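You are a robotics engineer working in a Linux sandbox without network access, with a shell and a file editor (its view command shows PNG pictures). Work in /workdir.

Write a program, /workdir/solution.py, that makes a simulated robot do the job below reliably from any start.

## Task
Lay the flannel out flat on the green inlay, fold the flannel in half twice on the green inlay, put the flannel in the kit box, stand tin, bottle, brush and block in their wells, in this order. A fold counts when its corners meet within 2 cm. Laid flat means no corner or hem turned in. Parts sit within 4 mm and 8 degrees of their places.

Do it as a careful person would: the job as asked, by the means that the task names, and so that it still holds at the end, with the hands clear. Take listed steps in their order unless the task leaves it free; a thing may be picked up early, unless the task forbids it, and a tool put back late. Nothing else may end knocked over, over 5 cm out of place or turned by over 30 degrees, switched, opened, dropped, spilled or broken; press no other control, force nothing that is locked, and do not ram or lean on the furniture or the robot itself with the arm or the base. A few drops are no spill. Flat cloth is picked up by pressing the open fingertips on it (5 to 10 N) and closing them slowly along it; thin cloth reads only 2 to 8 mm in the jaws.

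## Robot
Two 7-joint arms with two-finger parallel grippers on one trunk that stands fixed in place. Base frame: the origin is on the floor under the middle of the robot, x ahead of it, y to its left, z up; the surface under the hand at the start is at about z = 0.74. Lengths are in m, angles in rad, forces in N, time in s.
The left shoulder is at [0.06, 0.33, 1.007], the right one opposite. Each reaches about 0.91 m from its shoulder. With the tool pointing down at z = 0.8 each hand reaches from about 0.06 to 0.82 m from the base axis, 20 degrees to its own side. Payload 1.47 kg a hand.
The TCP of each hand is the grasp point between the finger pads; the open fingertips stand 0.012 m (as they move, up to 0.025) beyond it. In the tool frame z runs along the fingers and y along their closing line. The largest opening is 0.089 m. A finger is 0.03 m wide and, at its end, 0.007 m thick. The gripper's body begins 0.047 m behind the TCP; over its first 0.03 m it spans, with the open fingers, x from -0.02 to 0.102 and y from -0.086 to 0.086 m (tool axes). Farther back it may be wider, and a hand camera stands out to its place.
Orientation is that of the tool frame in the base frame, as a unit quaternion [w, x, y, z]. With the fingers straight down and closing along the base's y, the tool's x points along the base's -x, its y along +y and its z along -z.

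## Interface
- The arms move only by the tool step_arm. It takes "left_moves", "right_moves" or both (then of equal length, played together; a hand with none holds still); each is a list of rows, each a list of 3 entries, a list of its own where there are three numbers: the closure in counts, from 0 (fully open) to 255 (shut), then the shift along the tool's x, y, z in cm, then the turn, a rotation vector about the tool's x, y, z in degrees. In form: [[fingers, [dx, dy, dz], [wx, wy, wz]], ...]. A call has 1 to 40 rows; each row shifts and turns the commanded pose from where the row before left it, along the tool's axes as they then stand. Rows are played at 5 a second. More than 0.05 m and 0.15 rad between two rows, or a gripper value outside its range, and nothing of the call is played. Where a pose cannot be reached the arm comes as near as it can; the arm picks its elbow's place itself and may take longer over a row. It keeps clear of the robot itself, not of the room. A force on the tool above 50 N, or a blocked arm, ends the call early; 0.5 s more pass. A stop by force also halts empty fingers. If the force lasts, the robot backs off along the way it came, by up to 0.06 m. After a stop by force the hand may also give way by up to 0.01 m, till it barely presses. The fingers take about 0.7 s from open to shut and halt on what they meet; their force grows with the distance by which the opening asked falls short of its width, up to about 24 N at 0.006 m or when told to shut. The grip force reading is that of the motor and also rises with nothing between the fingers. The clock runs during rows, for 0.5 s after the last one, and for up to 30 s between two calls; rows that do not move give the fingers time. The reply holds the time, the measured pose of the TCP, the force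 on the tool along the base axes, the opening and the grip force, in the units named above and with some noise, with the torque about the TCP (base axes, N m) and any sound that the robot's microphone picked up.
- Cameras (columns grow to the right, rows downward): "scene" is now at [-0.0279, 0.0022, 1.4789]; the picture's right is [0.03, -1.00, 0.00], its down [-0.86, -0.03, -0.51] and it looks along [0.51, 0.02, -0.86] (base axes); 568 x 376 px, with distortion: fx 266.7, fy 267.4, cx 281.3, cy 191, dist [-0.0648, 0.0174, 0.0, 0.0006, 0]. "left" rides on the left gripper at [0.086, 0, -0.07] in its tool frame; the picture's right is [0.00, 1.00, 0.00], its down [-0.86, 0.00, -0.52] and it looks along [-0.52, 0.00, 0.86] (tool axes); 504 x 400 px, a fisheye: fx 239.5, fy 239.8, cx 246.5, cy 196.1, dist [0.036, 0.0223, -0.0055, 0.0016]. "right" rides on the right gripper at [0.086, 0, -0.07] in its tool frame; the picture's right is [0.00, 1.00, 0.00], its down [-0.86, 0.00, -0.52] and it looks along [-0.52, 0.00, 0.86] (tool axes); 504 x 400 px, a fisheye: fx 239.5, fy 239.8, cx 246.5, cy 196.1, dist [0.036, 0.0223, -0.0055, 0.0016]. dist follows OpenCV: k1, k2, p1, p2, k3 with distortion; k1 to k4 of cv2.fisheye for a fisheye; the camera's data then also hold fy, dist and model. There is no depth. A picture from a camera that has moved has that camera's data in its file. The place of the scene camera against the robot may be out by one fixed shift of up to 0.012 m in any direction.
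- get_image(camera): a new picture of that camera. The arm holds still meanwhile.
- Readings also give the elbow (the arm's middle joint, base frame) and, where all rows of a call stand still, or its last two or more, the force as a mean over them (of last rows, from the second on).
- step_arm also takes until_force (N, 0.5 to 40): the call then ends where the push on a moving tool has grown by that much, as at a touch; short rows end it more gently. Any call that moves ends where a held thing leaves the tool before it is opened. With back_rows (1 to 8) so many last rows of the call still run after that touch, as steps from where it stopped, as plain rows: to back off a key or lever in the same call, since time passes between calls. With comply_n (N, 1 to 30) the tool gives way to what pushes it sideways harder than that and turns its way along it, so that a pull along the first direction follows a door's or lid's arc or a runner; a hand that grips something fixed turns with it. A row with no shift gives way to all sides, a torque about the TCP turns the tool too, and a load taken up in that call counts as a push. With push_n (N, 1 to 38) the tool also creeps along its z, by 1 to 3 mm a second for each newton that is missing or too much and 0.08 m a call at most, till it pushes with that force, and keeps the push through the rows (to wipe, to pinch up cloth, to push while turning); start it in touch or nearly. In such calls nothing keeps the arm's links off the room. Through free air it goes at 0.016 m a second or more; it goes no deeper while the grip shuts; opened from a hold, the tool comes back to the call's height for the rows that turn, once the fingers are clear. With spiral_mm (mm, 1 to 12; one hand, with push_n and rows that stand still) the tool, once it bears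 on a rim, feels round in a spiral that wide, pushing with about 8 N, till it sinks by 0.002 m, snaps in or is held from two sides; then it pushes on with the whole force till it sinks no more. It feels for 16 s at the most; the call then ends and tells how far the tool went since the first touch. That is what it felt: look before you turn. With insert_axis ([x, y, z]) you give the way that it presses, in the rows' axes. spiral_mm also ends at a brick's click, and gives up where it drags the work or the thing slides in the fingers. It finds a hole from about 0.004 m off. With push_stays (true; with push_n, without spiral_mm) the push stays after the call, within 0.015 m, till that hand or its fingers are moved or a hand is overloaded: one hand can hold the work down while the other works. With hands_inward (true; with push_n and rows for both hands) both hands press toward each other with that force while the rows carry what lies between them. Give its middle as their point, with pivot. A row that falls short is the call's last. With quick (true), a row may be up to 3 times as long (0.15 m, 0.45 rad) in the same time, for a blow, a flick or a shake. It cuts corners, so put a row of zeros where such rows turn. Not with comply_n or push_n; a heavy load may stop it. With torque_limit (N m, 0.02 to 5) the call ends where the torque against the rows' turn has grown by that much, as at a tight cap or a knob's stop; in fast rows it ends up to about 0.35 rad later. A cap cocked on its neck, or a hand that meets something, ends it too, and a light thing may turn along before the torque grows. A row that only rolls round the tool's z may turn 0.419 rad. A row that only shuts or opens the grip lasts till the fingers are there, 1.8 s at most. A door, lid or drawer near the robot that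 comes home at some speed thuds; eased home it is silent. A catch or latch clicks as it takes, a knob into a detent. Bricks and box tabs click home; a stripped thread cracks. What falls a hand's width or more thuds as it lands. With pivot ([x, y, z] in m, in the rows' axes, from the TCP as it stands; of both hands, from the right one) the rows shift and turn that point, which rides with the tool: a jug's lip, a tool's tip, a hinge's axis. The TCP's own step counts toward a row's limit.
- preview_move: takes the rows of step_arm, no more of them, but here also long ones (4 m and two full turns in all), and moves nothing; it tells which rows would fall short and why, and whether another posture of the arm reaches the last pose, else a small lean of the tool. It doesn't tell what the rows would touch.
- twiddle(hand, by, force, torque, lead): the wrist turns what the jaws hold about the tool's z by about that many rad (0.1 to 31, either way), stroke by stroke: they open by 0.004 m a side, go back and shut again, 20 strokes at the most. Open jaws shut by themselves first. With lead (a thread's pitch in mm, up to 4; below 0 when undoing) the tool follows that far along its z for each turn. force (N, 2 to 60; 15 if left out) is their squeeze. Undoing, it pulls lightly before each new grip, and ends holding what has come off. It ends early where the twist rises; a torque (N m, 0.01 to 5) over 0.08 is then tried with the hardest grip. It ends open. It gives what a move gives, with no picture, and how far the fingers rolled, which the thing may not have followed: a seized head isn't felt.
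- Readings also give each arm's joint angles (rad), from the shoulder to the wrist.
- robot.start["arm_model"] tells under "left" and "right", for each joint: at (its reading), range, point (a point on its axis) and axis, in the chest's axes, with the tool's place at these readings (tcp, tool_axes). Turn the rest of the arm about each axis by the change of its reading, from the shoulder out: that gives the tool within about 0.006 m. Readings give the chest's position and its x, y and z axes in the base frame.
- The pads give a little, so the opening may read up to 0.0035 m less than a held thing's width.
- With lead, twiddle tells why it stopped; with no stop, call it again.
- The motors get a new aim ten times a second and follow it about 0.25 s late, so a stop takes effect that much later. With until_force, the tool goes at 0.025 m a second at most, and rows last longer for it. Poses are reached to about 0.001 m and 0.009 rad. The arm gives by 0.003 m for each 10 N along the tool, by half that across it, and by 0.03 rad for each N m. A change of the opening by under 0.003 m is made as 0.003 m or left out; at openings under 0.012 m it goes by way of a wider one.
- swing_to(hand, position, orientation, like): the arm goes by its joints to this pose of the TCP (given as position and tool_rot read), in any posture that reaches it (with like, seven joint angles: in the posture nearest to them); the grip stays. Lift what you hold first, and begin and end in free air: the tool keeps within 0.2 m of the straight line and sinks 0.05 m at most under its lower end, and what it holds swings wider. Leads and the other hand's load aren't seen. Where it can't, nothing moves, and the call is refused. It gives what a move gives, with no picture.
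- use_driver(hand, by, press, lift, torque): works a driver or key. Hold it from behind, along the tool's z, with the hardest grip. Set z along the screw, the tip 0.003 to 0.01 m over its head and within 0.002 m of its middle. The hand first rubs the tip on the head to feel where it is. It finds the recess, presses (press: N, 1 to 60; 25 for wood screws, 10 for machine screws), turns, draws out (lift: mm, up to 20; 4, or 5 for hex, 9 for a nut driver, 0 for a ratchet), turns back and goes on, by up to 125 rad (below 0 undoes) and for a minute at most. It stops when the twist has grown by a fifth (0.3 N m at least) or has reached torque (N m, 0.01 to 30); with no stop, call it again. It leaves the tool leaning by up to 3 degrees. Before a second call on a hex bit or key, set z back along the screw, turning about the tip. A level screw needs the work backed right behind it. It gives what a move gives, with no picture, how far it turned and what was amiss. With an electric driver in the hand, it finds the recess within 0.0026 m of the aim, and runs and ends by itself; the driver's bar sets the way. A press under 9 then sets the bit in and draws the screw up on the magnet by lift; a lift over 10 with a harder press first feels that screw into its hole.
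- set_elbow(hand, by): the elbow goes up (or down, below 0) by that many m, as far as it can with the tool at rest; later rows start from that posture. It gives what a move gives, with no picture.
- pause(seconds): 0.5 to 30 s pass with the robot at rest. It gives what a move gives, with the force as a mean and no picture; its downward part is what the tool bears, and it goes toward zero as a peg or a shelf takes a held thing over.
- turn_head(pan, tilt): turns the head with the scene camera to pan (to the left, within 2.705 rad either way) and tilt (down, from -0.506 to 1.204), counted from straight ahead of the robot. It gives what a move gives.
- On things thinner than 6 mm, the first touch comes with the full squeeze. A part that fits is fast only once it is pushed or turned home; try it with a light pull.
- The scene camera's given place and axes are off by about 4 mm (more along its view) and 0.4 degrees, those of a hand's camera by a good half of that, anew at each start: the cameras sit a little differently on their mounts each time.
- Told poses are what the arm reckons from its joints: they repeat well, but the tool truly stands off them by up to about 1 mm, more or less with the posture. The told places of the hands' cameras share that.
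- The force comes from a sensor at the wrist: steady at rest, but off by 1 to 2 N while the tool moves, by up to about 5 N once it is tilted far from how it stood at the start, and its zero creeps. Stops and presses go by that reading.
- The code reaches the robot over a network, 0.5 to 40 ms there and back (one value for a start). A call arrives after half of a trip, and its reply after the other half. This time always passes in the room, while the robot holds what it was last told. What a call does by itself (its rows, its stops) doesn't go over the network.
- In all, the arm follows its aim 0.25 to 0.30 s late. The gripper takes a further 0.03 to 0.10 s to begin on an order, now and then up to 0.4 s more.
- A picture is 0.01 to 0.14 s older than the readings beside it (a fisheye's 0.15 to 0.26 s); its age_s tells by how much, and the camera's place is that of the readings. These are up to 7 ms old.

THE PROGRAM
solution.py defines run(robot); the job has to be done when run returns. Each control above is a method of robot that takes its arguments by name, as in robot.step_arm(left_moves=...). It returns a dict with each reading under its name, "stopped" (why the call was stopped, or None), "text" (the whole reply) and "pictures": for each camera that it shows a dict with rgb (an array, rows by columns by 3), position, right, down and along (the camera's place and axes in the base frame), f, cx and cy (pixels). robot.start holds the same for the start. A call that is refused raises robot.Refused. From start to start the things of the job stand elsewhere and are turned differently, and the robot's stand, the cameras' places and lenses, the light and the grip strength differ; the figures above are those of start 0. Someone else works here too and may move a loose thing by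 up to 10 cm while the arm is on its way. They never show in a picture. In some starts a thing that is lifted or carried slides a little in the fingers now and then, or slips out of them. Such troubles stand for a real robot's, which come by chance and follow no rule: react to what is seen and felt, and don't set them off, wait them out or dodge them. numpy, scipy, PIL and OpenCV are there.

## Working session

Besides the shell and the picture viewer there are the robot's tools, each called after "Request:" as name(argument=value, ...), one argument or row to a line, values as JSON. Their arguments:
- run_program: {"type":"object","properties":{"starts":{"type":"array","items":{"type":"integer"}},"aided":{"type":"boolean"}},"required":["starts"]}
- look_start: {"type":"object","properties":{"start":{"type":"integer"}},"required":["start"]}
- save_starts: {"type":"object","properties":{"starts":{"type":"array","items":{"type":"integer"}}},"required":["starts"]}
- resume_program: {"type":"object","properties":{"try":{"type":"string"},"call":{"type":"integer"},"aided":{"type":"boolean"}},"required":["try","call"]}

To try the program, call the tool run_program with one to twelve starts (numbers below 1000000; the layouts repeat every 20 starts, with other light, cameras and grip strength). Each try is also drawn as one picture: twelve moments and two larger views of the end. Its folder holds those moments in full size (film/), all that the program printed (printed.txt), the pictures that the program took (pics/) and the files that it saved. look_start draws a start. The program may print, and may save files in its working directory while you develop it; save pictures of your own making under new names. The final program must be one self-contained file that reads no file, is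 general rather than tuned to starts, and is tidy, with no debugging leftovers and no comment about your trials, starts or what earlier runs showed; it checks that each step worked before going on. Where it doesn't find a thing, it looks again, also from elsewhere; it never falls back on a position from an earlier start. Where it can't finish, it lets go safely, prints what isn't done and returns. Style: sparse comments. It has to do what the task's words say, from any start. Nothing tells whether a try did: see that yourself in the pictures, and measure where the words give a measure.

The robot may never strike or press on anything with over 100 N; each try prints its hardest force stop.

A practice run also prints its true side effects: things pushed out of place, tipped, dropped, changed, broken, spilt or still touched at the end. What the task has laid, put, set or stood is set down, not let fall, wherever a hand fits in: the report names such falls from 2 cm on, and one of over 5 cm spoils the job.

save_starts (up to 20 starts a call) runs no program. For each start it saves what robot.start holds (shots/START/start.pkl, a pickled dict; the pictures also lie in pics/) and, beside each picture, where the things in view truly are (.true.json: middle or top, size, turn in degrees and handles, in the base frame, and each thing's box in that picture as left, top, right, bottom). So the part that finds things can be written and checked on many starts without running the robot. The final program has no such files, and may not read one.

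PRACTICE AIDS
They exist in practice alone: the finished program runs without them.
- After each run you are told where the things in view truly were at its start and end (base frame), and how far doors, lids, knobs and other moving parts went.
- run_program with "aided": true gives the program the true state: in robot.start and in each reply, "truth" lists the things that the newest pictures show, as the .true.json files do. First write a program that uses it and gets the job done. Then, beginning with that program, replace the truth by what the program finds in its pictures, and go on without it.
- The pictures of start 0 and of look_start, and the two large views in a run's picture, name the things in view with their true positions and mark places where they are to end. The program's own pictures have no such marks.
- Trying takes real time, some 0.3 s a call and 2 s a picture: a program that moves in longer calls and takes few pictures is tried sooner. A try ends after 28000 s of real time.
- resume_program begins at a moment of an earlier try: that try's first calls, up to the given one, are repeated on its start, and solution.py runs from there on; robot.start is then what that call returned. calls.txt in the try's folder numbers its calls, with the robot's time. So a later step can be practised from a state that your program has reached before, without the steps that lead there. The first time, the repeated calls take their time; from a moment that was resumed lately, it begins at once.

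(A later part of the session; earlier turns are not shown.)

```bash
cd /workdir; sed -n '/^PLAN 0/,/^SURVEY/p' runs/053_start68/log.txt | cut -c1-250 | head -30; tail -3 runs/053_start68/printed.txt; cat src/75_stow.py
```

```text
PLAN 0 ([-0.0, -0.0, -1.0], [0.495, -0.273, 0.766], 16)
# 186 step_arm  t=343.3 (2)   r [0.6183, -0.2576, 0.9143] F[-0.3, -0.1, -0.2] w0.0884/0.1
# 187 swing_to  t=346.3 (4)   r [0.6246, -0.235, 0.9147] F[-0.3, -0.4, -0.2] w0.0884/0.1
# 188 step_arm  t=347.5 (3)   r [0.6251, -0.2349, 0.865] F[0.1, -0.4, 0.1] w0.0884/0.0
# 189 step_arm  t=348.6 (3)   r [0.6251, -0.2349, 0.865] F[-0.1, -0.5, 0.1] w0.0605/0.0
# 190 get_image right t=None (1)  
# 191 step_arm  t=349.5 (1)   r [0.625, -0.235, 0.853] F[0.1, -0.2, 0.5] w0.0605/0.0
# 192 step_arm  t=354.1 (4)   r [0.6251, -0.2348, 0.7918] F[0.1, -0.2, 0.2] w0.0605/0.0
# 193 step_arm  t=356.3 (3)   r [0.625, -0.2348, 0.7917] F[0.0, -0.3, 0.4] w0.0447/25.0
PICK True
# 194 step_arm  t=358.8 (7) stopped in row 10 (right hand): the held thing left the tool; the commanded pose is now the measured one  r [0.496, -0.2731, 0.829] F[-0.1, -0.3, 0.2] w0.0359/0.0
CARRY False
# 195 step_arm  t=360.2 (2)   r [0.4957, -0.2732, 0.8288] F[0.0, -0.5, 0.2] w0.0521/0.0
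# 196 step_arm  t=361.6 (1)   r [0.496, -0.2731, 0.8739] F[-0.1, -0.4, 0.1] w0.0521/0.1
# 197 step_arm  t=364.2 (3)   r [0.4874, -0.2969, 0.865] F[0.0, -0.2, 0.1] w0.0888/0.1
# 198 get_image right t=None (1)  
# 199 step_arm  t=366.8 (3)   r [0.5195, -0.2696, 0.865] F[0.0, -0.5, 0.1] w0.0888/0.0
# 200 get_image right t=None (2)  
# 201 step_arm  t=369.5 (4)   r [0.4812, -0.2523, 0.8652] F[-0.2, -0.4, 0.1] w0.0888/0.1
# 202 get_image right t=None (1)  
BOX [0.4246, -0.1793] 182.6536 [0.425, -0.179, 0.755]
# 203 step_arm  t=370.7 (1)   r [0.4834, -0.2518, 0.8651] F[0.0, -0.5, -0.1] w0.0888/0.1
# 204 get_image right t=None (1)  
# 205 step_arm  t=373.4 (3)   r [0.5205, -0.2704, 0.8647] F[-0.1, -0.4, 0.1] w0.0888/0.0
# 206 get_image right t=None (1)  
# 207 step_arm  t=376.0 (4)   r [0.4883, -0.2969, 0.8654] F[0.2, -0.3, 0.2] w0.0888/0.0
# 208 get_image right t=None (1)  
# 209 step_arm  t=378.6 (4)   r [0.4739, -0.1593, 1.072] F[0.1, -0.6, -0.5] w0.0888/0.0
# 210 get_image right t=None (1)  
# 211 step_arm  t=380.9 (3)   r [0.6073, -0.0183, 0.9729] F[0.3, -0.5, -0.2] w0.0888/0.1
Not put away: tin, bottle, brush, block (the tin is not to be found)
class Stower:
    """Stands the four things in their wells with the right hand."""

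    def __init__(self, scene):
        self.scene, self.table, self.rig = scene, scene.table, scene.rig

    def grasp_pose(self, thing, side, pitch):
        """Tool pose that closes across a thing, toward a side of it, pitched off its axis toward the camera."""
        kind, axis = thing.kind, thing.axis
        y = thing.axes @ at(toward(side), 0)
        x = np.cross(axis, y)
        s, c = np.sin(np.radians(pitch)), np.cos(np.radians(pitch))
        R = np.array([x * c + axis * s, y, x * s - axis * c]).T
        tip = thing.mid + axis * (kind.hold - kind.length / 2)
        if abs(pitch) > 25:
            beyond = x * np.sign(pitch)
            depth = np.clip(tip[2] - self.table.z - 0.003, 0.006, 0.012)
            tip = tip + beyond * (depth - 0.015 * abs(c))
        return tip - fingertip(kind.width) * R[:, 2], R

    def room(self, kind, p, R, opening, way):
        """The least gap of the hand at a pose and on its way in or out; None if the arm can't take it."""
        gaps = []
        for back in (0.0, 0.025, 0.06):
            if not self.rig.comfortable('right', p + back * way, R):
                return None
            q = self.rig.posture('right', p + back * way, R)
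            gaps.append(self.scene.clearance('right', q, opening, skip=kind.name))
        return min(gaps)

    def grasps(self, thing, pitches):
        """Grasps that the arm can take clear of all else, the best first."""
        found = []
        level = bearing((np.cross(UP, thing.axis) @ thing.axes)[:2]) if thing.tilt > 1 and not thing.kind.square else 0
        for rank, pitch in enumerate(pitches):
            for side in level + np.arange(0, 360, 90 if thing.kind.square else 15):
                p, R = self.grasp_pose(thing, side, pitch)
                if R[2, 2] > -0.5 or abs(R[2, 1]) > (0.72 if thing.kind.square else 0.3):
                    continue
                gap = self.room(thing.kind, p, R, thing.kind.width + 0.016, -R[:, 2])
                if gap is not None and gap > 0.001:
                    twist = abs(wrap(aim_of(R)[0] - self.rig.azimuth('right', p)))
                    found.append((0.003 * rank + 0.02 * abs(R[2, 1]) + twist * 2e-5 - min(gap, 0.012), p, R))
        return [(p, R) for _, p, R in sorted(found, key=lambda grasp: grasp[0])]

    def goal_pose(self, held, goal):
        R = goal.axes @ held.axes.T
        return goal.mid - R @ held.mid, R

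    def way(self, held, start, goal, floor, joints=None):
        """The lowest clear way of a held thing from a tool pose to over its goal, as waypoints; or None."""
        kind = held.kind
        (p0, R0), (p1, R1) = start, self.goal_pose(held, goal)
        gap = self.room(kind, p1, R1, kind.width + 0.008, UP)
        if gap is None or gap < -0.001:
            return None
        q = {'left': self.rig.joints('left'), 'right': self.rig.posture('right', p0, R0) if joints is None else joints}
        if q['right'] is None:
            return None
        low0, low1 = (thing.mid[2] - thing.drop for thing in (held.carried(p0, R0), goal))
        aside = at(across(unit((p1 - p0)[:2])), 0)
        for height in (0.025, 0.043, 0.056, 0.075, 0.096, 0.13):
            if height < floor or self.table.z + height < low0 + 0.005:
                continue
            a, b = p0 + UP * (self.table.z + height - low0), p1 + UP * (self.table.z + height - low1)
            for swerve in (0.0, 0.06, -0.06, 0.12, -0.12):
                half = self.rig.route({'right': [(b, R1)]}, 1.0, 0.2, {'right': (a, R0, 0.0)})['right']
                points = [(a, R0), ((a + b) / 2 + swerve * aside, half[len(half) // 2][1]), (b, R1)]
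                poses = self.rig.route({'right': points[1:]}, 0.015, 0.1, {'right': (a, R0, kind.width)})
                gap, end = self.rig.rehearse(poses, q, lambda *arm: self.scene.clearance(*arm, kind.name, held))
                if gap == -1.0 and swerve == 0.0:
                    return None
                if gap > 0.008:
                    down_and_up = [(p1, R1, kind.width), (at(p1, self.table.z + 0.13), R1, kind.width)]
                    if self.rig.rehearse({'right': down_and_up}, end)[0] > 0.006:
                        return points
        return None

    def seats(self, held):
        """A held thing's poses in its well, those first at which the fingers close across the row."""
        kind = held.kind
        closing = bearing(held.axes[1, :2])
        yaws = np.arange(0, 360, 90) if kind.square else np.arange(0, 360, 30) - closing

        def cost(yaw):
            p, R = self.goal_pose(held, self.scene.seat(kind, yaw))
            return abs(wrap(closing + yaw - 90, 180)) + 0.2 * abs(wrap(aim_of(R)[0] - self.rig.azimuth('right', p)))

        lift = max(0.0, Box.RIM + 0.0015 + 0.015 * abs(held.axis[0]) - Box.FLOOR - kind.hold)
        return [self.scene.seat(kind, yaw).moved(UP * lift) for yaw in sorted(yaws, key=cost)]

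    def free_places(self, thing, lying=False):
        """Poses on the free part of the inlay, the nearest first."""
        kind = thing.kind
        spots = [self.table.mid + (dx, dy) for dx in (-0.14, -0.06, 0.02, 0.1) for dy in (-0.14, -0.06, 0.02, 0.1, 0.18)]
        spots = [xy for xy in spots if self.scene.distance(at(xy, self.table.z + 0.02), kind.name) > 0.085]
        rest, z = (turn([0, np.pi / 2, 0]), kind.width / 2) if lying else (np.eye(3), kind.length / 2)
        return [Thing(kind, at(xy, self.table.z + z), spin(yaw) @ rest)
                for xy in sorted(spots, key=lambda xy: norm(xy - thing.mid[:2]))[:6] for yaw in range(0, 360, 30)]

    def plan_stand(self, thing, missed=0):
        """A grasp and a free place for standing a thing up."""
        pitches = (0, 15, -15) if thing.tilt < 30 else (0, 35, -35, 50, 60, 70) if thing.tilt < 72 else (60, -38, 70, 52)
        for p, R in self.grasps(thing, pitches)[missed // 2:][:6]:
            held = thing.held_from(p, R)

            def effort(goal):
                q, S = self.goal_pose(held, goal)
                return norm(q - p) - 0.2 * S[:2, 2] @ toward(self.rig.azimuth('right', q)) + 0.03 * norm(turn_of(S @ R.T))

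            for goal in sorted(self.free_places(thing), key=effort)[:30]:
                if self.way(held, (p, R), goal, 0.0):
                    return (p, R), goal
        return None

    def plan_lay(self, thing):
        """A grasp and a free place where a thing will lie so that it can be stood up."""
        places = self.free_places(thing, lying=True)
        for p, R in self.grasps(thing, (90, -90, 75, -75, 105, -105, 60, -60, 120, -120))[:4]:
            held = thing.held_from(p, R)
            for place in places:
                for roll in (1, -1):
                    y = np.cross(UP, place.axis) * roll
                    goal = Thing(thing.kind, place.mid, np.array([np.cross(y, place.axis), y, place.axis]).T @
                                 np.array([np.cross(R[:, 1], thing.axis), R[:, 1], thing.axis]) @ thing.axes)
                    if self.goal_pose(held, goal)[1][2, 2] < -0.8 and self.way(held, (p, R), goal, 0.0):
                        if all(self.plan_stand(goal.moved(0, spin(slip))) for slip in (-12, 12)):
                            return (p, R), goal
        return None

    def plan_seat(self, thing, missed=0):
        for pitch in (0, 10, -10, 20, -20):
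            for p, R in self.grasps(thing, [pitch])[missed // 2:][:4]:
                held = thing.held_from(p, R)
                for goal in self.seats(held):
                    if self.way(held, (p, R), goal, Box.RIM):
                        return (p, R), goal
        return None

    def feel(self, p, R, force, near=0.01):
        """Go to a pose, the last of the way slowly and only as far as a touch; tells whether it touched."""
        offset = self.rig.place('right') - p
        poses = self.rig.route({'right': [(p + unit(offset) * min(near, norm(offset)), R)]}, 0.005)['right']
        start = {'right': poses[-1]}
        poses += self.rig.route({'right': [(p, R)]}, 0.0012, start=start)['right']
        return bool(self.rig.play({'right': poses}, until_force=force))

    def in_hand(self, thing):
        """A thing's pose in the hand once the fingers have centred and squared it."""
        held = thing.held_from(self.rig.place('right'), self.rig.axes('right'))
        y = np.array([0.0, 1.0, 0.0])
        if thing.kind.square:
            face = max(np.vstack([held.axes.T[:2], -held.axes.T[:2]]), key=lambda normal: normal[1])
        else:
            face = unit(y - held.axis * held.axis[1])
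        return held.moved(-y * held.mid[1], turn(np.cross(face, y)))

    def pick(self, thing, p, R):
        """Take a thing; False if it isn't there any more or the grip fails."""
        kind, rig = thing.kind, self.rig
        over = p - 0.06 * R[:, 2]
        high = at(over, max(over[2], self.table.z + 0.125))
        if not rig.fly({'right': [(high, R, kind.width + 0.016)]}, drift=0.15):
            return False
        cam = self.table.look('right')
        seen = thing.fitted([Peep(cam, kind, thing.mid, 0.002)], 6, 0.5)
        if seen.match < 0.4 or norm(seen.mid - thing.mid) > 0.005:
            return False
        rig.move({'right': [(over, R)]}, 0.02)
        self.feel(p, R, 5)
        if norm(rig.place('right') - p) < 0.006:
            rig.grip({'right': kind.width - 0.008}, rows=3, rest=2)
            if abs(rig.width('right') - kind.width + 0.001) < 0.004:
                return True
        self.let_go(kind)
        return False

    def let_go(self, kind):
        rig = self.rig
        rig.grip({'right': max(kind.width + 0.008, rig.width('right') + 0.005)}, rest=2)
        p, R = rig.place('right'), rig.axes('right')
        back = p - 0.045 * R[:, 2]
        rig.move({'right': [(back, None), (at(back, max(back[2], self.table.z + 0.125)), None)]}, 0.015)

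    def holds(self, kind):
        return abs(self.rig.width('right') - kind.width + 0.001) < 0.004

    def carry(self, held, goal, floor):
        rig = self.rig
        points = self.way(held, (rig.place('right'), rig.axes('right')), goal, floor, rig.joints('right'))
        if points is None:
            return False
        rig.move({'right': points}, 0.02, 0.1)
        return self.holds(held.kind) and rig.arrived({'right': points})

    def set_down(self, held):
        """Lower what the hand holds till it bears, and let go."""
        rig = self.rig
        p, R = rig.place('right'), rig.axes('right')
        thing = held.carried(p, R)
        if self.holds(held.kind):
            self.feel(p - UP * (thing.mid[2] - thing.drop - self.table.z + 0.006), R, 3, near=0.03)
        self.scene.things[held.kind.name] = held.carried(rig.place('right'), rig.axes('right'))
        self.let_go(held.kind)

    def put_aside(self, held):
        """Stand a thing that didn't get to its goal on the inlay, or else set it down where it is."""
        thing = held.carried(self.rig.place('right'), self.rig.axes('right'))
        if self.holds(held.kind) and thing.mid[2] - thing.drop > self.table.z + 0.01:
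            goals = sorted(self.free_places(thing), key=lambda goal: norm(turn_of(goal.axes @ thing.axes.T)))
            for goal in goals[:12]:
                if self.carry(held, goal, 0.0) or not self.holds(held.kind):
                    break
        self.set_down(held)

    def insert(self, held, goal):
        """Lower a held thing into its well, feeling for it if need be; tells whether it went in."""
        rig = self.rig
        p, R = self.goal_pose(held, goal)
        mouth = self.table.z + Box.INSERT - (goal.mid[2] - goal.drop)
        rig.move({'right': [(p + UP * (mouth + 0.012), R)]}, 0.01, 0.05, rest=1)
        self.feel(p - UP * 0.001, R, 3, near=0.03)
        if rig.place('right')[2] - p[2] > 0.005 and self.holds(held.kind):
            rows = [[counts(rig.opening['right']), [0, 0, 0], [0, 0, 0]]] * 3
            rig.call('step_arm', right_moves=rows, push_n=8, spiral_mm=4, insert_axis=(-UP @ R).tolist())
        return rig.place('right')[2] - p[2] < mouth - 0.007

    def stow(self, kind):
        scene = self.scene
        missed = 0
        for _ in range(10):
            thing = scene.inspect(kind)
            if not scene.in_well(thing):
                plan = None
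                if thing.tilt < 5:
                    thing = thing.moved(0, turn(np.cross(thing.axis, UP)))
                    plan = self.plan_seat(thing, missed)
                to_well = plan is not None
                plan = plan or self.plan_stand(thing, missed) or self.plan_lay(thing)
                if plan is None and not missed:
                    raise Trouble('there is no way to take the %s' % kind.name)
                if plan is None or not self.pick(thing, *plan[0]):
                    missed = 0 if plan is None else missed + 1
                    continue
                held, goal, missed = self.in_hand(thing), plan[1], 0
                carried = self.carry(held, goal, Box.RIM if to_well else 0.0)
                if carried and not to_well:
                    self.set_down(held)
                    continue
                if not carried or not self.insert(held, goal):
                    self.put_aside(held)
                    scene.study_box(kind.name)
                    continue
                self.let_go(kind)
            scene.things.pop(kind.name)
            scene.stowed.append(kind.name)
            if scene.is_seated(kind, scene.study_box(kind.name, *scene.empty_wells()[:1])):
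                return
            scene.stowed.remove(kind.name)
        raise Trouble('the %s is not in its well' % kind.name)

    def stow_all(self):
        """Stow the things in their order, and again those that a last look doesn't show in their wells."""
        scene = self.scene
        self.table.park('left')
        scene.survey(NAMES)
        scene.study_box(NAMES[0])
        for _ in range(3):
            for kind in KINDS:
                if kind.name not in scene.stowed:
                    self.stow(kind)
            cams = scene.around(np.mean([scene.box.well(name) for name in NAMES], 0))
            for kind in [kind for kind in KINDS if not scene.is_seated(kind, cams)]:
                scene.stowed.remove(kind.name)
                scene.things[kind.name] = scene.seat(kind)
            if len(scene.stowed) == len(KINDS):
                return
        raise Trouble('not all things are seen to stand in their wells')
```

View /workdir/runs/053_start68/film.png

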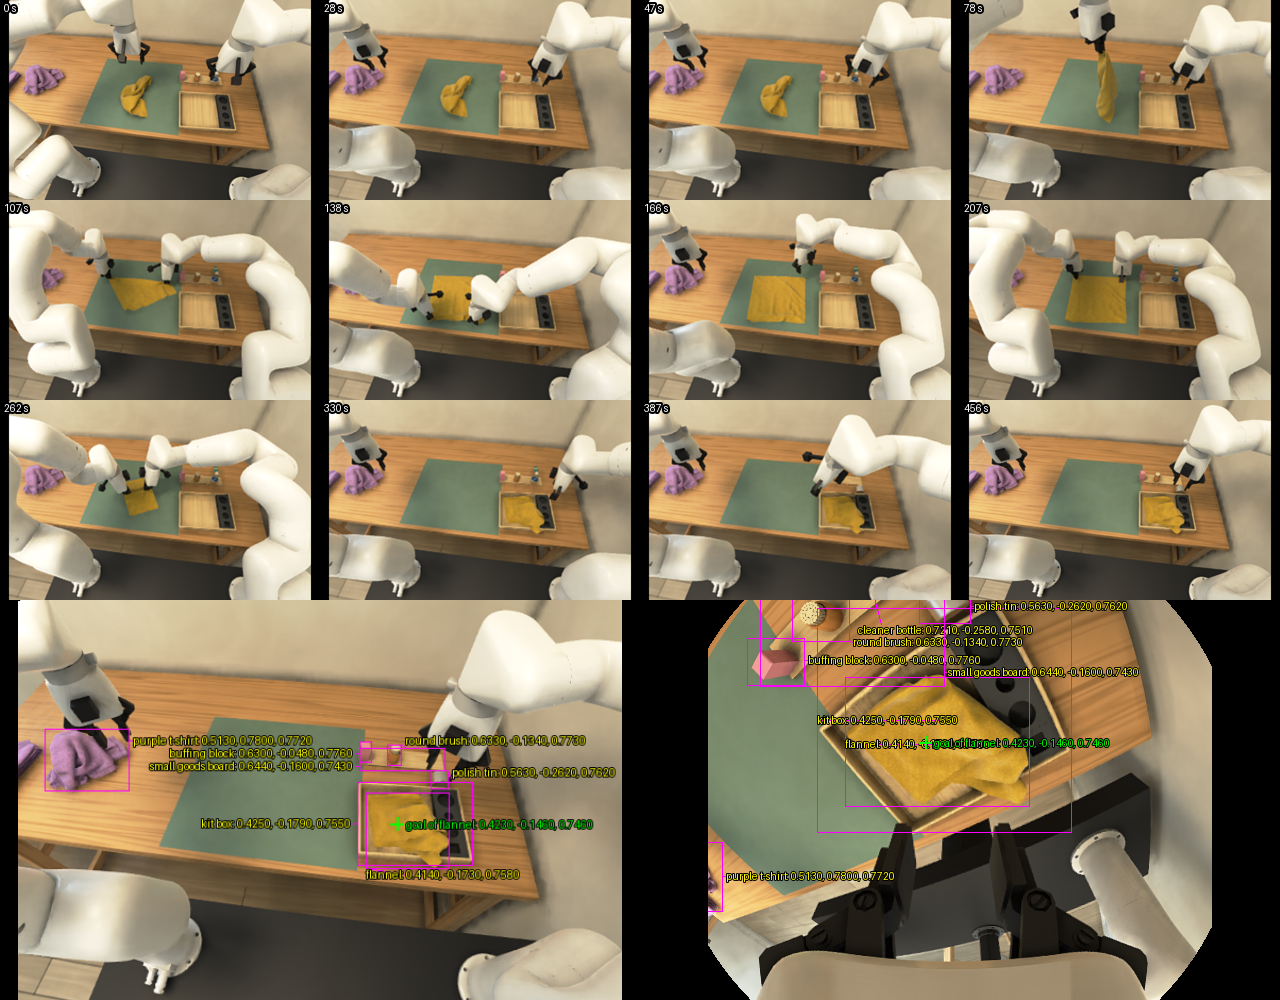

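```bash
cd /workdir; wc -l src/*.py; cat dev/x14.py; cat dev/harness.py; cat dev/h2.py dev/h3.py
```

```text
    78 src/00_head.py
    67 src/10_cam.py
    50 src/20_kin.py
   244 src/30_rig.py
   223 src/40_table.py
    99 src/50_cloth.py
   110 src/60_box.py
   196 src/70_things.py
   140 src/72_scene.py
   278 src/75_stow.py
   244 src/80_pincers.py
   634 src/85_flannel.py
    32 src/90_run.py
  2395 total
V=variant(); LIMIT=3000
_ov=Flannel.overview
def overview(self,*a,**k):
    if STATE.get('flat') and time.time()-STATE['t0']>LIMIT: raise Trouble('time')
    return _ov(self,*a,**k)
Flannel.overview=overview
_fl=Flannel.flatten
def flatten(self,s):
    STATE['flat']=True; s=_fl(self,s); STATE['flat']=False
    if true('flannel'): C=np.array(true('flannel')['own_corners']); log('NOTE flat',round(time.time()-STATE['t0']),C)
    if time.time()-STATE['t0']>LIMIT-200: raise Trouble('time')
    return s
Flannel.flatten=flatten
wrapm(Pincers,'choose',lambda s,p,paths,pinches=(None,),*a:list(pinches)==[None] and log('NOTE',p[0] and ('E%d'%(p[0][0][3]) if p[0][0][3] else 'flat')))
wrapm(Pincers,'gather',lambda s,r,t:log('NOTE gather',STATE['n'],r,[s.rig.width(h) for h in HANDS]))
wrapm(Scene,'box_moved',lambda s,r,*a:log('NOTE boxmoved',STATE['n'],r),'bm')
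def spread_mm():
    f=true('flannel')
    if not f: return ''
    C=np.array(f['own_corners']); return 'xy %.0f 3d %.0f'%tuple(1e3*max(norm((a-b)[:k]) for a in C for b in C) for k in(2,3)),np.round(1e3*(C-C.mean(0)*(1,1,0)-(0,0,.74))).astype(int).tolist()
wrapm(Flannel,'fold_twice',lambda s,r,*a:log('NOTE fold2',*spread_mm(),'stagger %.2f'%s.stagger(r)))
wrapm(Flannel,'square_up',lambda s,r,*a:log('NOTE jog',*spread_mm(),'stagger %.2f'%s.stagger(r)))
wrapm(Flannel,'is_in_box',lambda s,r,*a:log('NOTE box',*spread_mm(),r))
_pa=Flannel.put_away
def put_away(self):
    log('variant',V); save_state(self.scene)
    try: _pa(self)
    except Trouble as e:
        log('NOTE trouble',repr(e)); STATE['flat']=False; self.hands.abandon(self.home); raise
    log('NOTE items',round(time.time()-STATE['t0']))
Flannel.put_away=put_away
_stow=Stower.stow
def stow(self,kind):
    if time.time()-STATE['t0']>LIMIT+200: raise Trouble('time')
    return _stow(self,kind)
Stower.stow=stow

import time, pickle, os
LOG=open('log.txt','w')
def log(*a):
    print(*[np.round(x,3).tolist() if isinstance(x,np.ndarray) else (round(x,4) if isinstance(x,float) else x) for x in a],file=LOG,flush=True)
SIG={0: [0.3876, 0.0573, 1.0599, 0.3857, -0.2556, 1.0872], 1: [0.3799, 0.0943, 1.0846, 0.4148, -0.2048, 1.0568], 2: [0.4628, -0.0019, 1.0597, 0.3746, -0.272, 1.0838], 3: [0.4435, 0.131, 0.9928, 0.4373, -0.3595, 1.0657], 4: [0.5456, 0.023, 1.0247, 0.4425, -0.3324, 1.0427], 5: [0.458, 0.0667, 1.0228, 0.4466, -0.4063, 1.0471], 6: [0.459, 0.1976, 1.0661, 0.4168, -0.201, 1.0218], 7: [0.4353, 0.1566, 1.0369, 0.4126, -0.2095, 1.0839], 8: [0.5431, 0.2445, 0.9837, 0.4229, -0.1883, 1.0356], 9: [0.4124, 0.2106, 1.0703, 0.4273, -0.1774, 1.0203], 10: [0.4446, 0.128, 1.0173, 0.4519, -0.3261, 0.9855], 11: [0.3824, 0.0851,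 1.0727, 0.4457, -0.3304, 0.9954], 12: [0.382, 0.0863, 1.0654, 0.4189, -0.1965, 1.0215], 13: [0.4242, 0.1855, 1.0547, 0.4494, -0.2082, 0.9867], 14: [0.4311, 0.1686, 1.0001, 0.5445, -0.2361, 0.9974], 15: [0.4528, 0.096, 1.0515, 0.4699, -0.4212, 1.0164], 16: [0.3804, 0.0925, 1.0735, 0.4689, -0.2561, 1.003], 17: [0.3783, 0.1026, 1.0764, 0.4141, -0.206, 1.0503], 18: [0.445, 0.1275, 1.0225, 0.4028, -0.2274, 1.0442], 19: [0.4343, 0.158, 0.996, 0.4686, -0.256, 0.9996]}
def layout(robot):
    v=np.array(robot.start['left_position']+robot.start['right_position'])
    return min(SIG,key=lambda k:np.linalg.norm(v-SIG[k]))
STATE={'n':0,'truth':None,'tag':'','t0':time.time()}
_call=Rig.call
def call(self,name,**k):
    t=time.time(); STATE['n']+=1
    try: r=_call(self,name,**k)
    except self.robot.Refused as e:
        log('#',STATE['n'],name,'REFUSED',e); raise
    if r.get('truth'): STATE['truth']=r['truth']
    extra=[l for l in r['text'].split('head pan')[-1].split('\n')[1:] if not l.startswith('stopped')] if 'head pan' in r['text'] else ''
    hs=[h for h in HANDS if h+'_moves' in k or k.get('hand')==h]
    log('#',STATE['n'],name,k.get('camera',''),'t=%s'%r.get('t'),'(%.0f)'%(time.time()-t),(r.get('stopped') or '')[:110],extra or '',
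        *['%s %s F%s w%s/%s'%(h[0],r[h+'_position'],r[h+'_force'],r[h+'_gripper_width'],r[h+'_finger_force']) for h in hs if h+'_position' in r])
    if name=='get_image':
        pickle.dump({'pic':r['pictures'][k['camera']],'cam':k['camera'],'truth':r.get('truth'),'last':{a:b for a,b in self.now.items() if a not in('pictures','arm_model')}},open('p%03d_%s.pkl'%(STATE['n'],STATE['tag'] or k['camera']),'wb'))
    return r
Rig.call=call
_play=Rig.play
def play(self,poses,**k):
    why=_play(self,poses,**k)
    off={h:norm(self.place(h)-p[-1][0]) for h,p in poses.items()}
    if not why and max(off.values())>0.004 and not k.get('push_n'): log('   SHORT',{h:round(v,3) for h,v in off.items()},[l for l in self.now['text'].split('\n') if not l.startswith(('left_','right_','chest','head','t:'))],*[self.joints(h) for h in off])
    return why
Rig.play=play
def true(name,top=False):
    for x in STATE['truth'] or []:
        if x['name']==name and (name!='kit box' or ('top' in x)==top): return x
def corners(say=True):
    f=true('flannel')
    if f and say: log('   TRUE cloth',f['own_corners'],f['lies_open'],f['top_z'],{k:v for k,v in f.items() if k not in('own_corners','lies_open','top_z','name','corners','centre')})
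    return f and np.array(f['own_corners'])
def snap(rig,cam,tag):
    STATE['tag']=tag; c=rig.look(cam); STATE['tag']=''; return c
def boot(robot,n):
    "rig and table at a resumed moment of start n"
    s=pickle.load(open('/workdir/shots/%d/start.pkl'%n,'rb'))
    robot.start.setdefault('arm_model',s['arm_model'])
    if 'left_position' not in robot.start: robot.start.update(robot.pause(seconds=0.5))
    rig=Rig(robot); t=Table(rig); t.survey(t.read(Cam(s['pictures']['scene']),'scene')); STATE['truth']=robot.start.get('truth'); return rig,t
def save_state(scene):
    t=scene.table
    pickle.dump({'table':{k:v for k,v in t.__dict__.items() if k not in('rig','grid')},'wall':t.rig.wall,'box':(scene.box.mid,scene.box.yaw,scene.box.z),'things':[(x.kind.name,x.mid,x.axes) for x in scene.things.values()]},open('state.pkl','wb'))
def boot2(robot,run):
    n=int(run.split('start')[-1])%20
    rig,t=boot(robot,n); s=pickle.load(open('/workdir/runs/%s/state.pkl'%run,'rb')); t.__dict__.update(s['table']); rig.wall=s['wall']
    sc=Scene(t); sc.box=Box(*s['box']); K={k.name:k for k in KINDS}; sc.things={n:Thing(K[n],m,a) for n,m,a in s['things']}
    return rig,t,sc
def variant():
    "next number from a counter shared by parallel tries"
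    for k in range(100):
        try: os.mkdir('/workdir/state/v%d'%k); return k
        except FileExistsError: pass
FULL={'tin':'polish tin','bottle':'cleaner bottle','brush':'round brush','block':'buffing block'}
def cmp(th):
    x=th and true(FULL[th.kind.name])
    return th and (th.kind.name,np.round(th.mid,4).tolist(),'tilt %.1f match %.2f'%(th.tilt,th.match),x and ('err',np.round((th.mid-x['centre'])*1e3,1).tolist(),x['tilt']))
def wrapm(cls,name,after,tag=None):
    f=getattr(cls,name)
    def g(self,*a,**k):
        if tag: STATE['tag']=tag
        r=f(self,*a,**k); after(self,r,*a); return r
    setattr(cls,name,g)
wrapm(Scene,'survey',lambda s,r,*a:log('SURVEY',s.box.mid,s.box.yaw,*[cmp(t) for t in s.things.values()]),'survey')
wrapm(Scene,'inspect',lambda s,r,*a:log('INSPECT',cmp(r)),'insp')
wrapm(Scene,'study_box',lambda s,r,*a:log('BOX',s.box.mid.round(4).tolist(),s.box.yaw,true('kit box') and true('kit box')['centre']),'box')
wrapm(Scene,'is_seated',lambda s,r,k,c:log('SEATED',r,k.name,s.box.well(k.name).round(4).tolist(),true(FULL[k.name])))
for nm in('seat','stand','lay'): wrapm(Stower,'plan_'+nm,lambda s,r,th,nm=nm:log('PLAN',nm,r and (np.round(th.held_from(*r[0]).axis,2).tolist(),np.round(r[1].mid,3).tolist(),round(aim_of(r[0][1])[0]))))
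wrapm(Stower,'pick',lambda s,r,*a:log('PICK',r),'pre')
wrapm(Stower,'carry',lambda s,r,*a:log('CARRY',r))
wrapm(Stower,'insert',lambda s,r,*a:log('INSERT',r))
def cloth_obstacle(t,cam):
    m=cloth_plan(t,cam)[0]; g=t.grid; d=(ndimage.distance_transform_edt(~m)*g.cell).astype(np.float32); f=Scene.distance
    def distance(self,points,skip=None):
        ij=np.clip(np.round(g.index(points)).astype(int),0,np.array(g.shape)-1)
        return np.minimum(f(self,points,skip),np.hypot(d[ij[...,0],ij[...,1]],np.maximum(points[...,2]-0.77,0))+0.02)
    Scene.distance=distance
def qs(s):
    q=Quad(s); return 'area %.2f sides %s diag %s blunt %.0f stray %.0f'%(s.area/SIDE**2,np.round(q.sides*1e3).astype(int).tolist(),np.round(q.diagonals*1e3).astype(int).tolist(),q.blunt*1e3,q.stray*1e3)
def tc():
    f=true('flannel')
    if not f: return ''
    C=np.array(f['own_corners']); D=np.round(1e3*np.array([norm(C[i]-C[j]) for i,j in((0,1),(1,2),(2,3),(3,0),(0,2),(1,3))])).astype(int).tolist()
    return '| open %s d %s'%(f['lies_open'],D)
def tuck(s):
    f=true('flannel')
    if not f or s.area<0.7*SIDE**2: return ''
    q=Quad(s); C=np.array(f['own_corners'])[:,:2]; k=q.facing(toward(0))
    return 'tuck FR,FL,NL,NR %s'%[int(1e3*np.linalg.norm(C-q.corners[(k+i)%4],axis=1).min()) for i in range(4)]
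wrapm(Flannel,'overview',lambda s,r,*a:log('VIEW',STATE['n'],qs(r),tc(),tuck(r)),'over')
wrapm(Flannel,'closer',lambda s,r,sh,h,tip:r[1] is None and log('GONE',h,tip),'close')
wrapm(Flannel,'unmoved',lambda s,r,*a:r or log('MOVED'),'hover')
wrapm(Flannel,'draw_out',lambda s,r,*a:(STATE.update(tag='cone'),log('DRAW',STATE['n'],r)))
wrapm(Flannel,'plan_spread',lambda s,r,*a:log('SPREAD',r and (np.round(r[0]['left'],2).tolist(),np.round(r[0]['right'],2).tolist(),[round(x) for x in r[2].values()],r[3])))
wrapm(Flannel,'hang_and_lay',lambda s,r,*a:log('LAID',STATE['n'],r,round(norm(np.subtract(*s.let_go_at)),3) if r else ''))
for nm in('pull','wipe_open','turn_over','fetch','flatten','drape','into_box'): wrapm(Flannel,nm,lambda s,r,*a,nm=nm:log(nm.upper(),STATE['n'],r if isinstance(r,bool) else ''))
wrapm(Flannel,'is_folded',lambda s,r,sh,k:k==1 and r and log('FOLDED',k,r))
wrapm(Flannel,'is_in_box',lambda s,r,sh:log('INBOX',r,np.abs(s.scene.box.local(sh.line)-Box.BAY).max(0)))
wrapm(Pincers,'abandon',lambda s,r,*a:log('ABANDON',STATE['n']))
wrapm(Pincers,'pinch',lambda s,r,t,*a:log('PINCH',STATE['n'],r,[s.rig.width(h) for h in t[0]]))
wrapm(Pincers,'go',lambda s,r,*a:r or log('GOFAIL',STATE['n'],[s.rig.width(h) for h in HANDS]))
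wrapm(Table,'fit_mounts',lambda *a:0); STATE['tag']='cal'
_run=run
def run(robot):
    STATE['truth']=robot.start.get('truth')
    try: _run(robot)
    except Exception:
        import traceback; log('CRASH',traceback.format_exc()); print('crash')
    log('END',STATE['n'],round(time.time()-STATE['t0']))
wrapm(Pincers,'unpinch',lambda s,r,h,*a:h and log('UNPINCH',STATE['n']))
wrapm(Pincers,'unpinch',lambda s,r,h,*a:h and log('UNPINCH',STATE['n']))
_press=Pincers.press
def press(self,hands,op,*a,**k):
    _press(self,hands,op,*a,**k)
Pincers.press=press
_pull=Flannel.pull
def pull(self,shape,spots,slide):
    m=spots.mean(0)-shape.mid; e=unit(spots[0]-spots[1]); kind='side' if norm(m)>0.06 else 'diag' if norm(spots[0]-spots[1])>0.31 else 'mid'
    log('NOTE',kind,round(bearing(m)) if kind=='side' else round(bearing(e))%180,round(slide*1e3)); return _pull(self,shape,spots,slide)
Flannel.pull=pull
```

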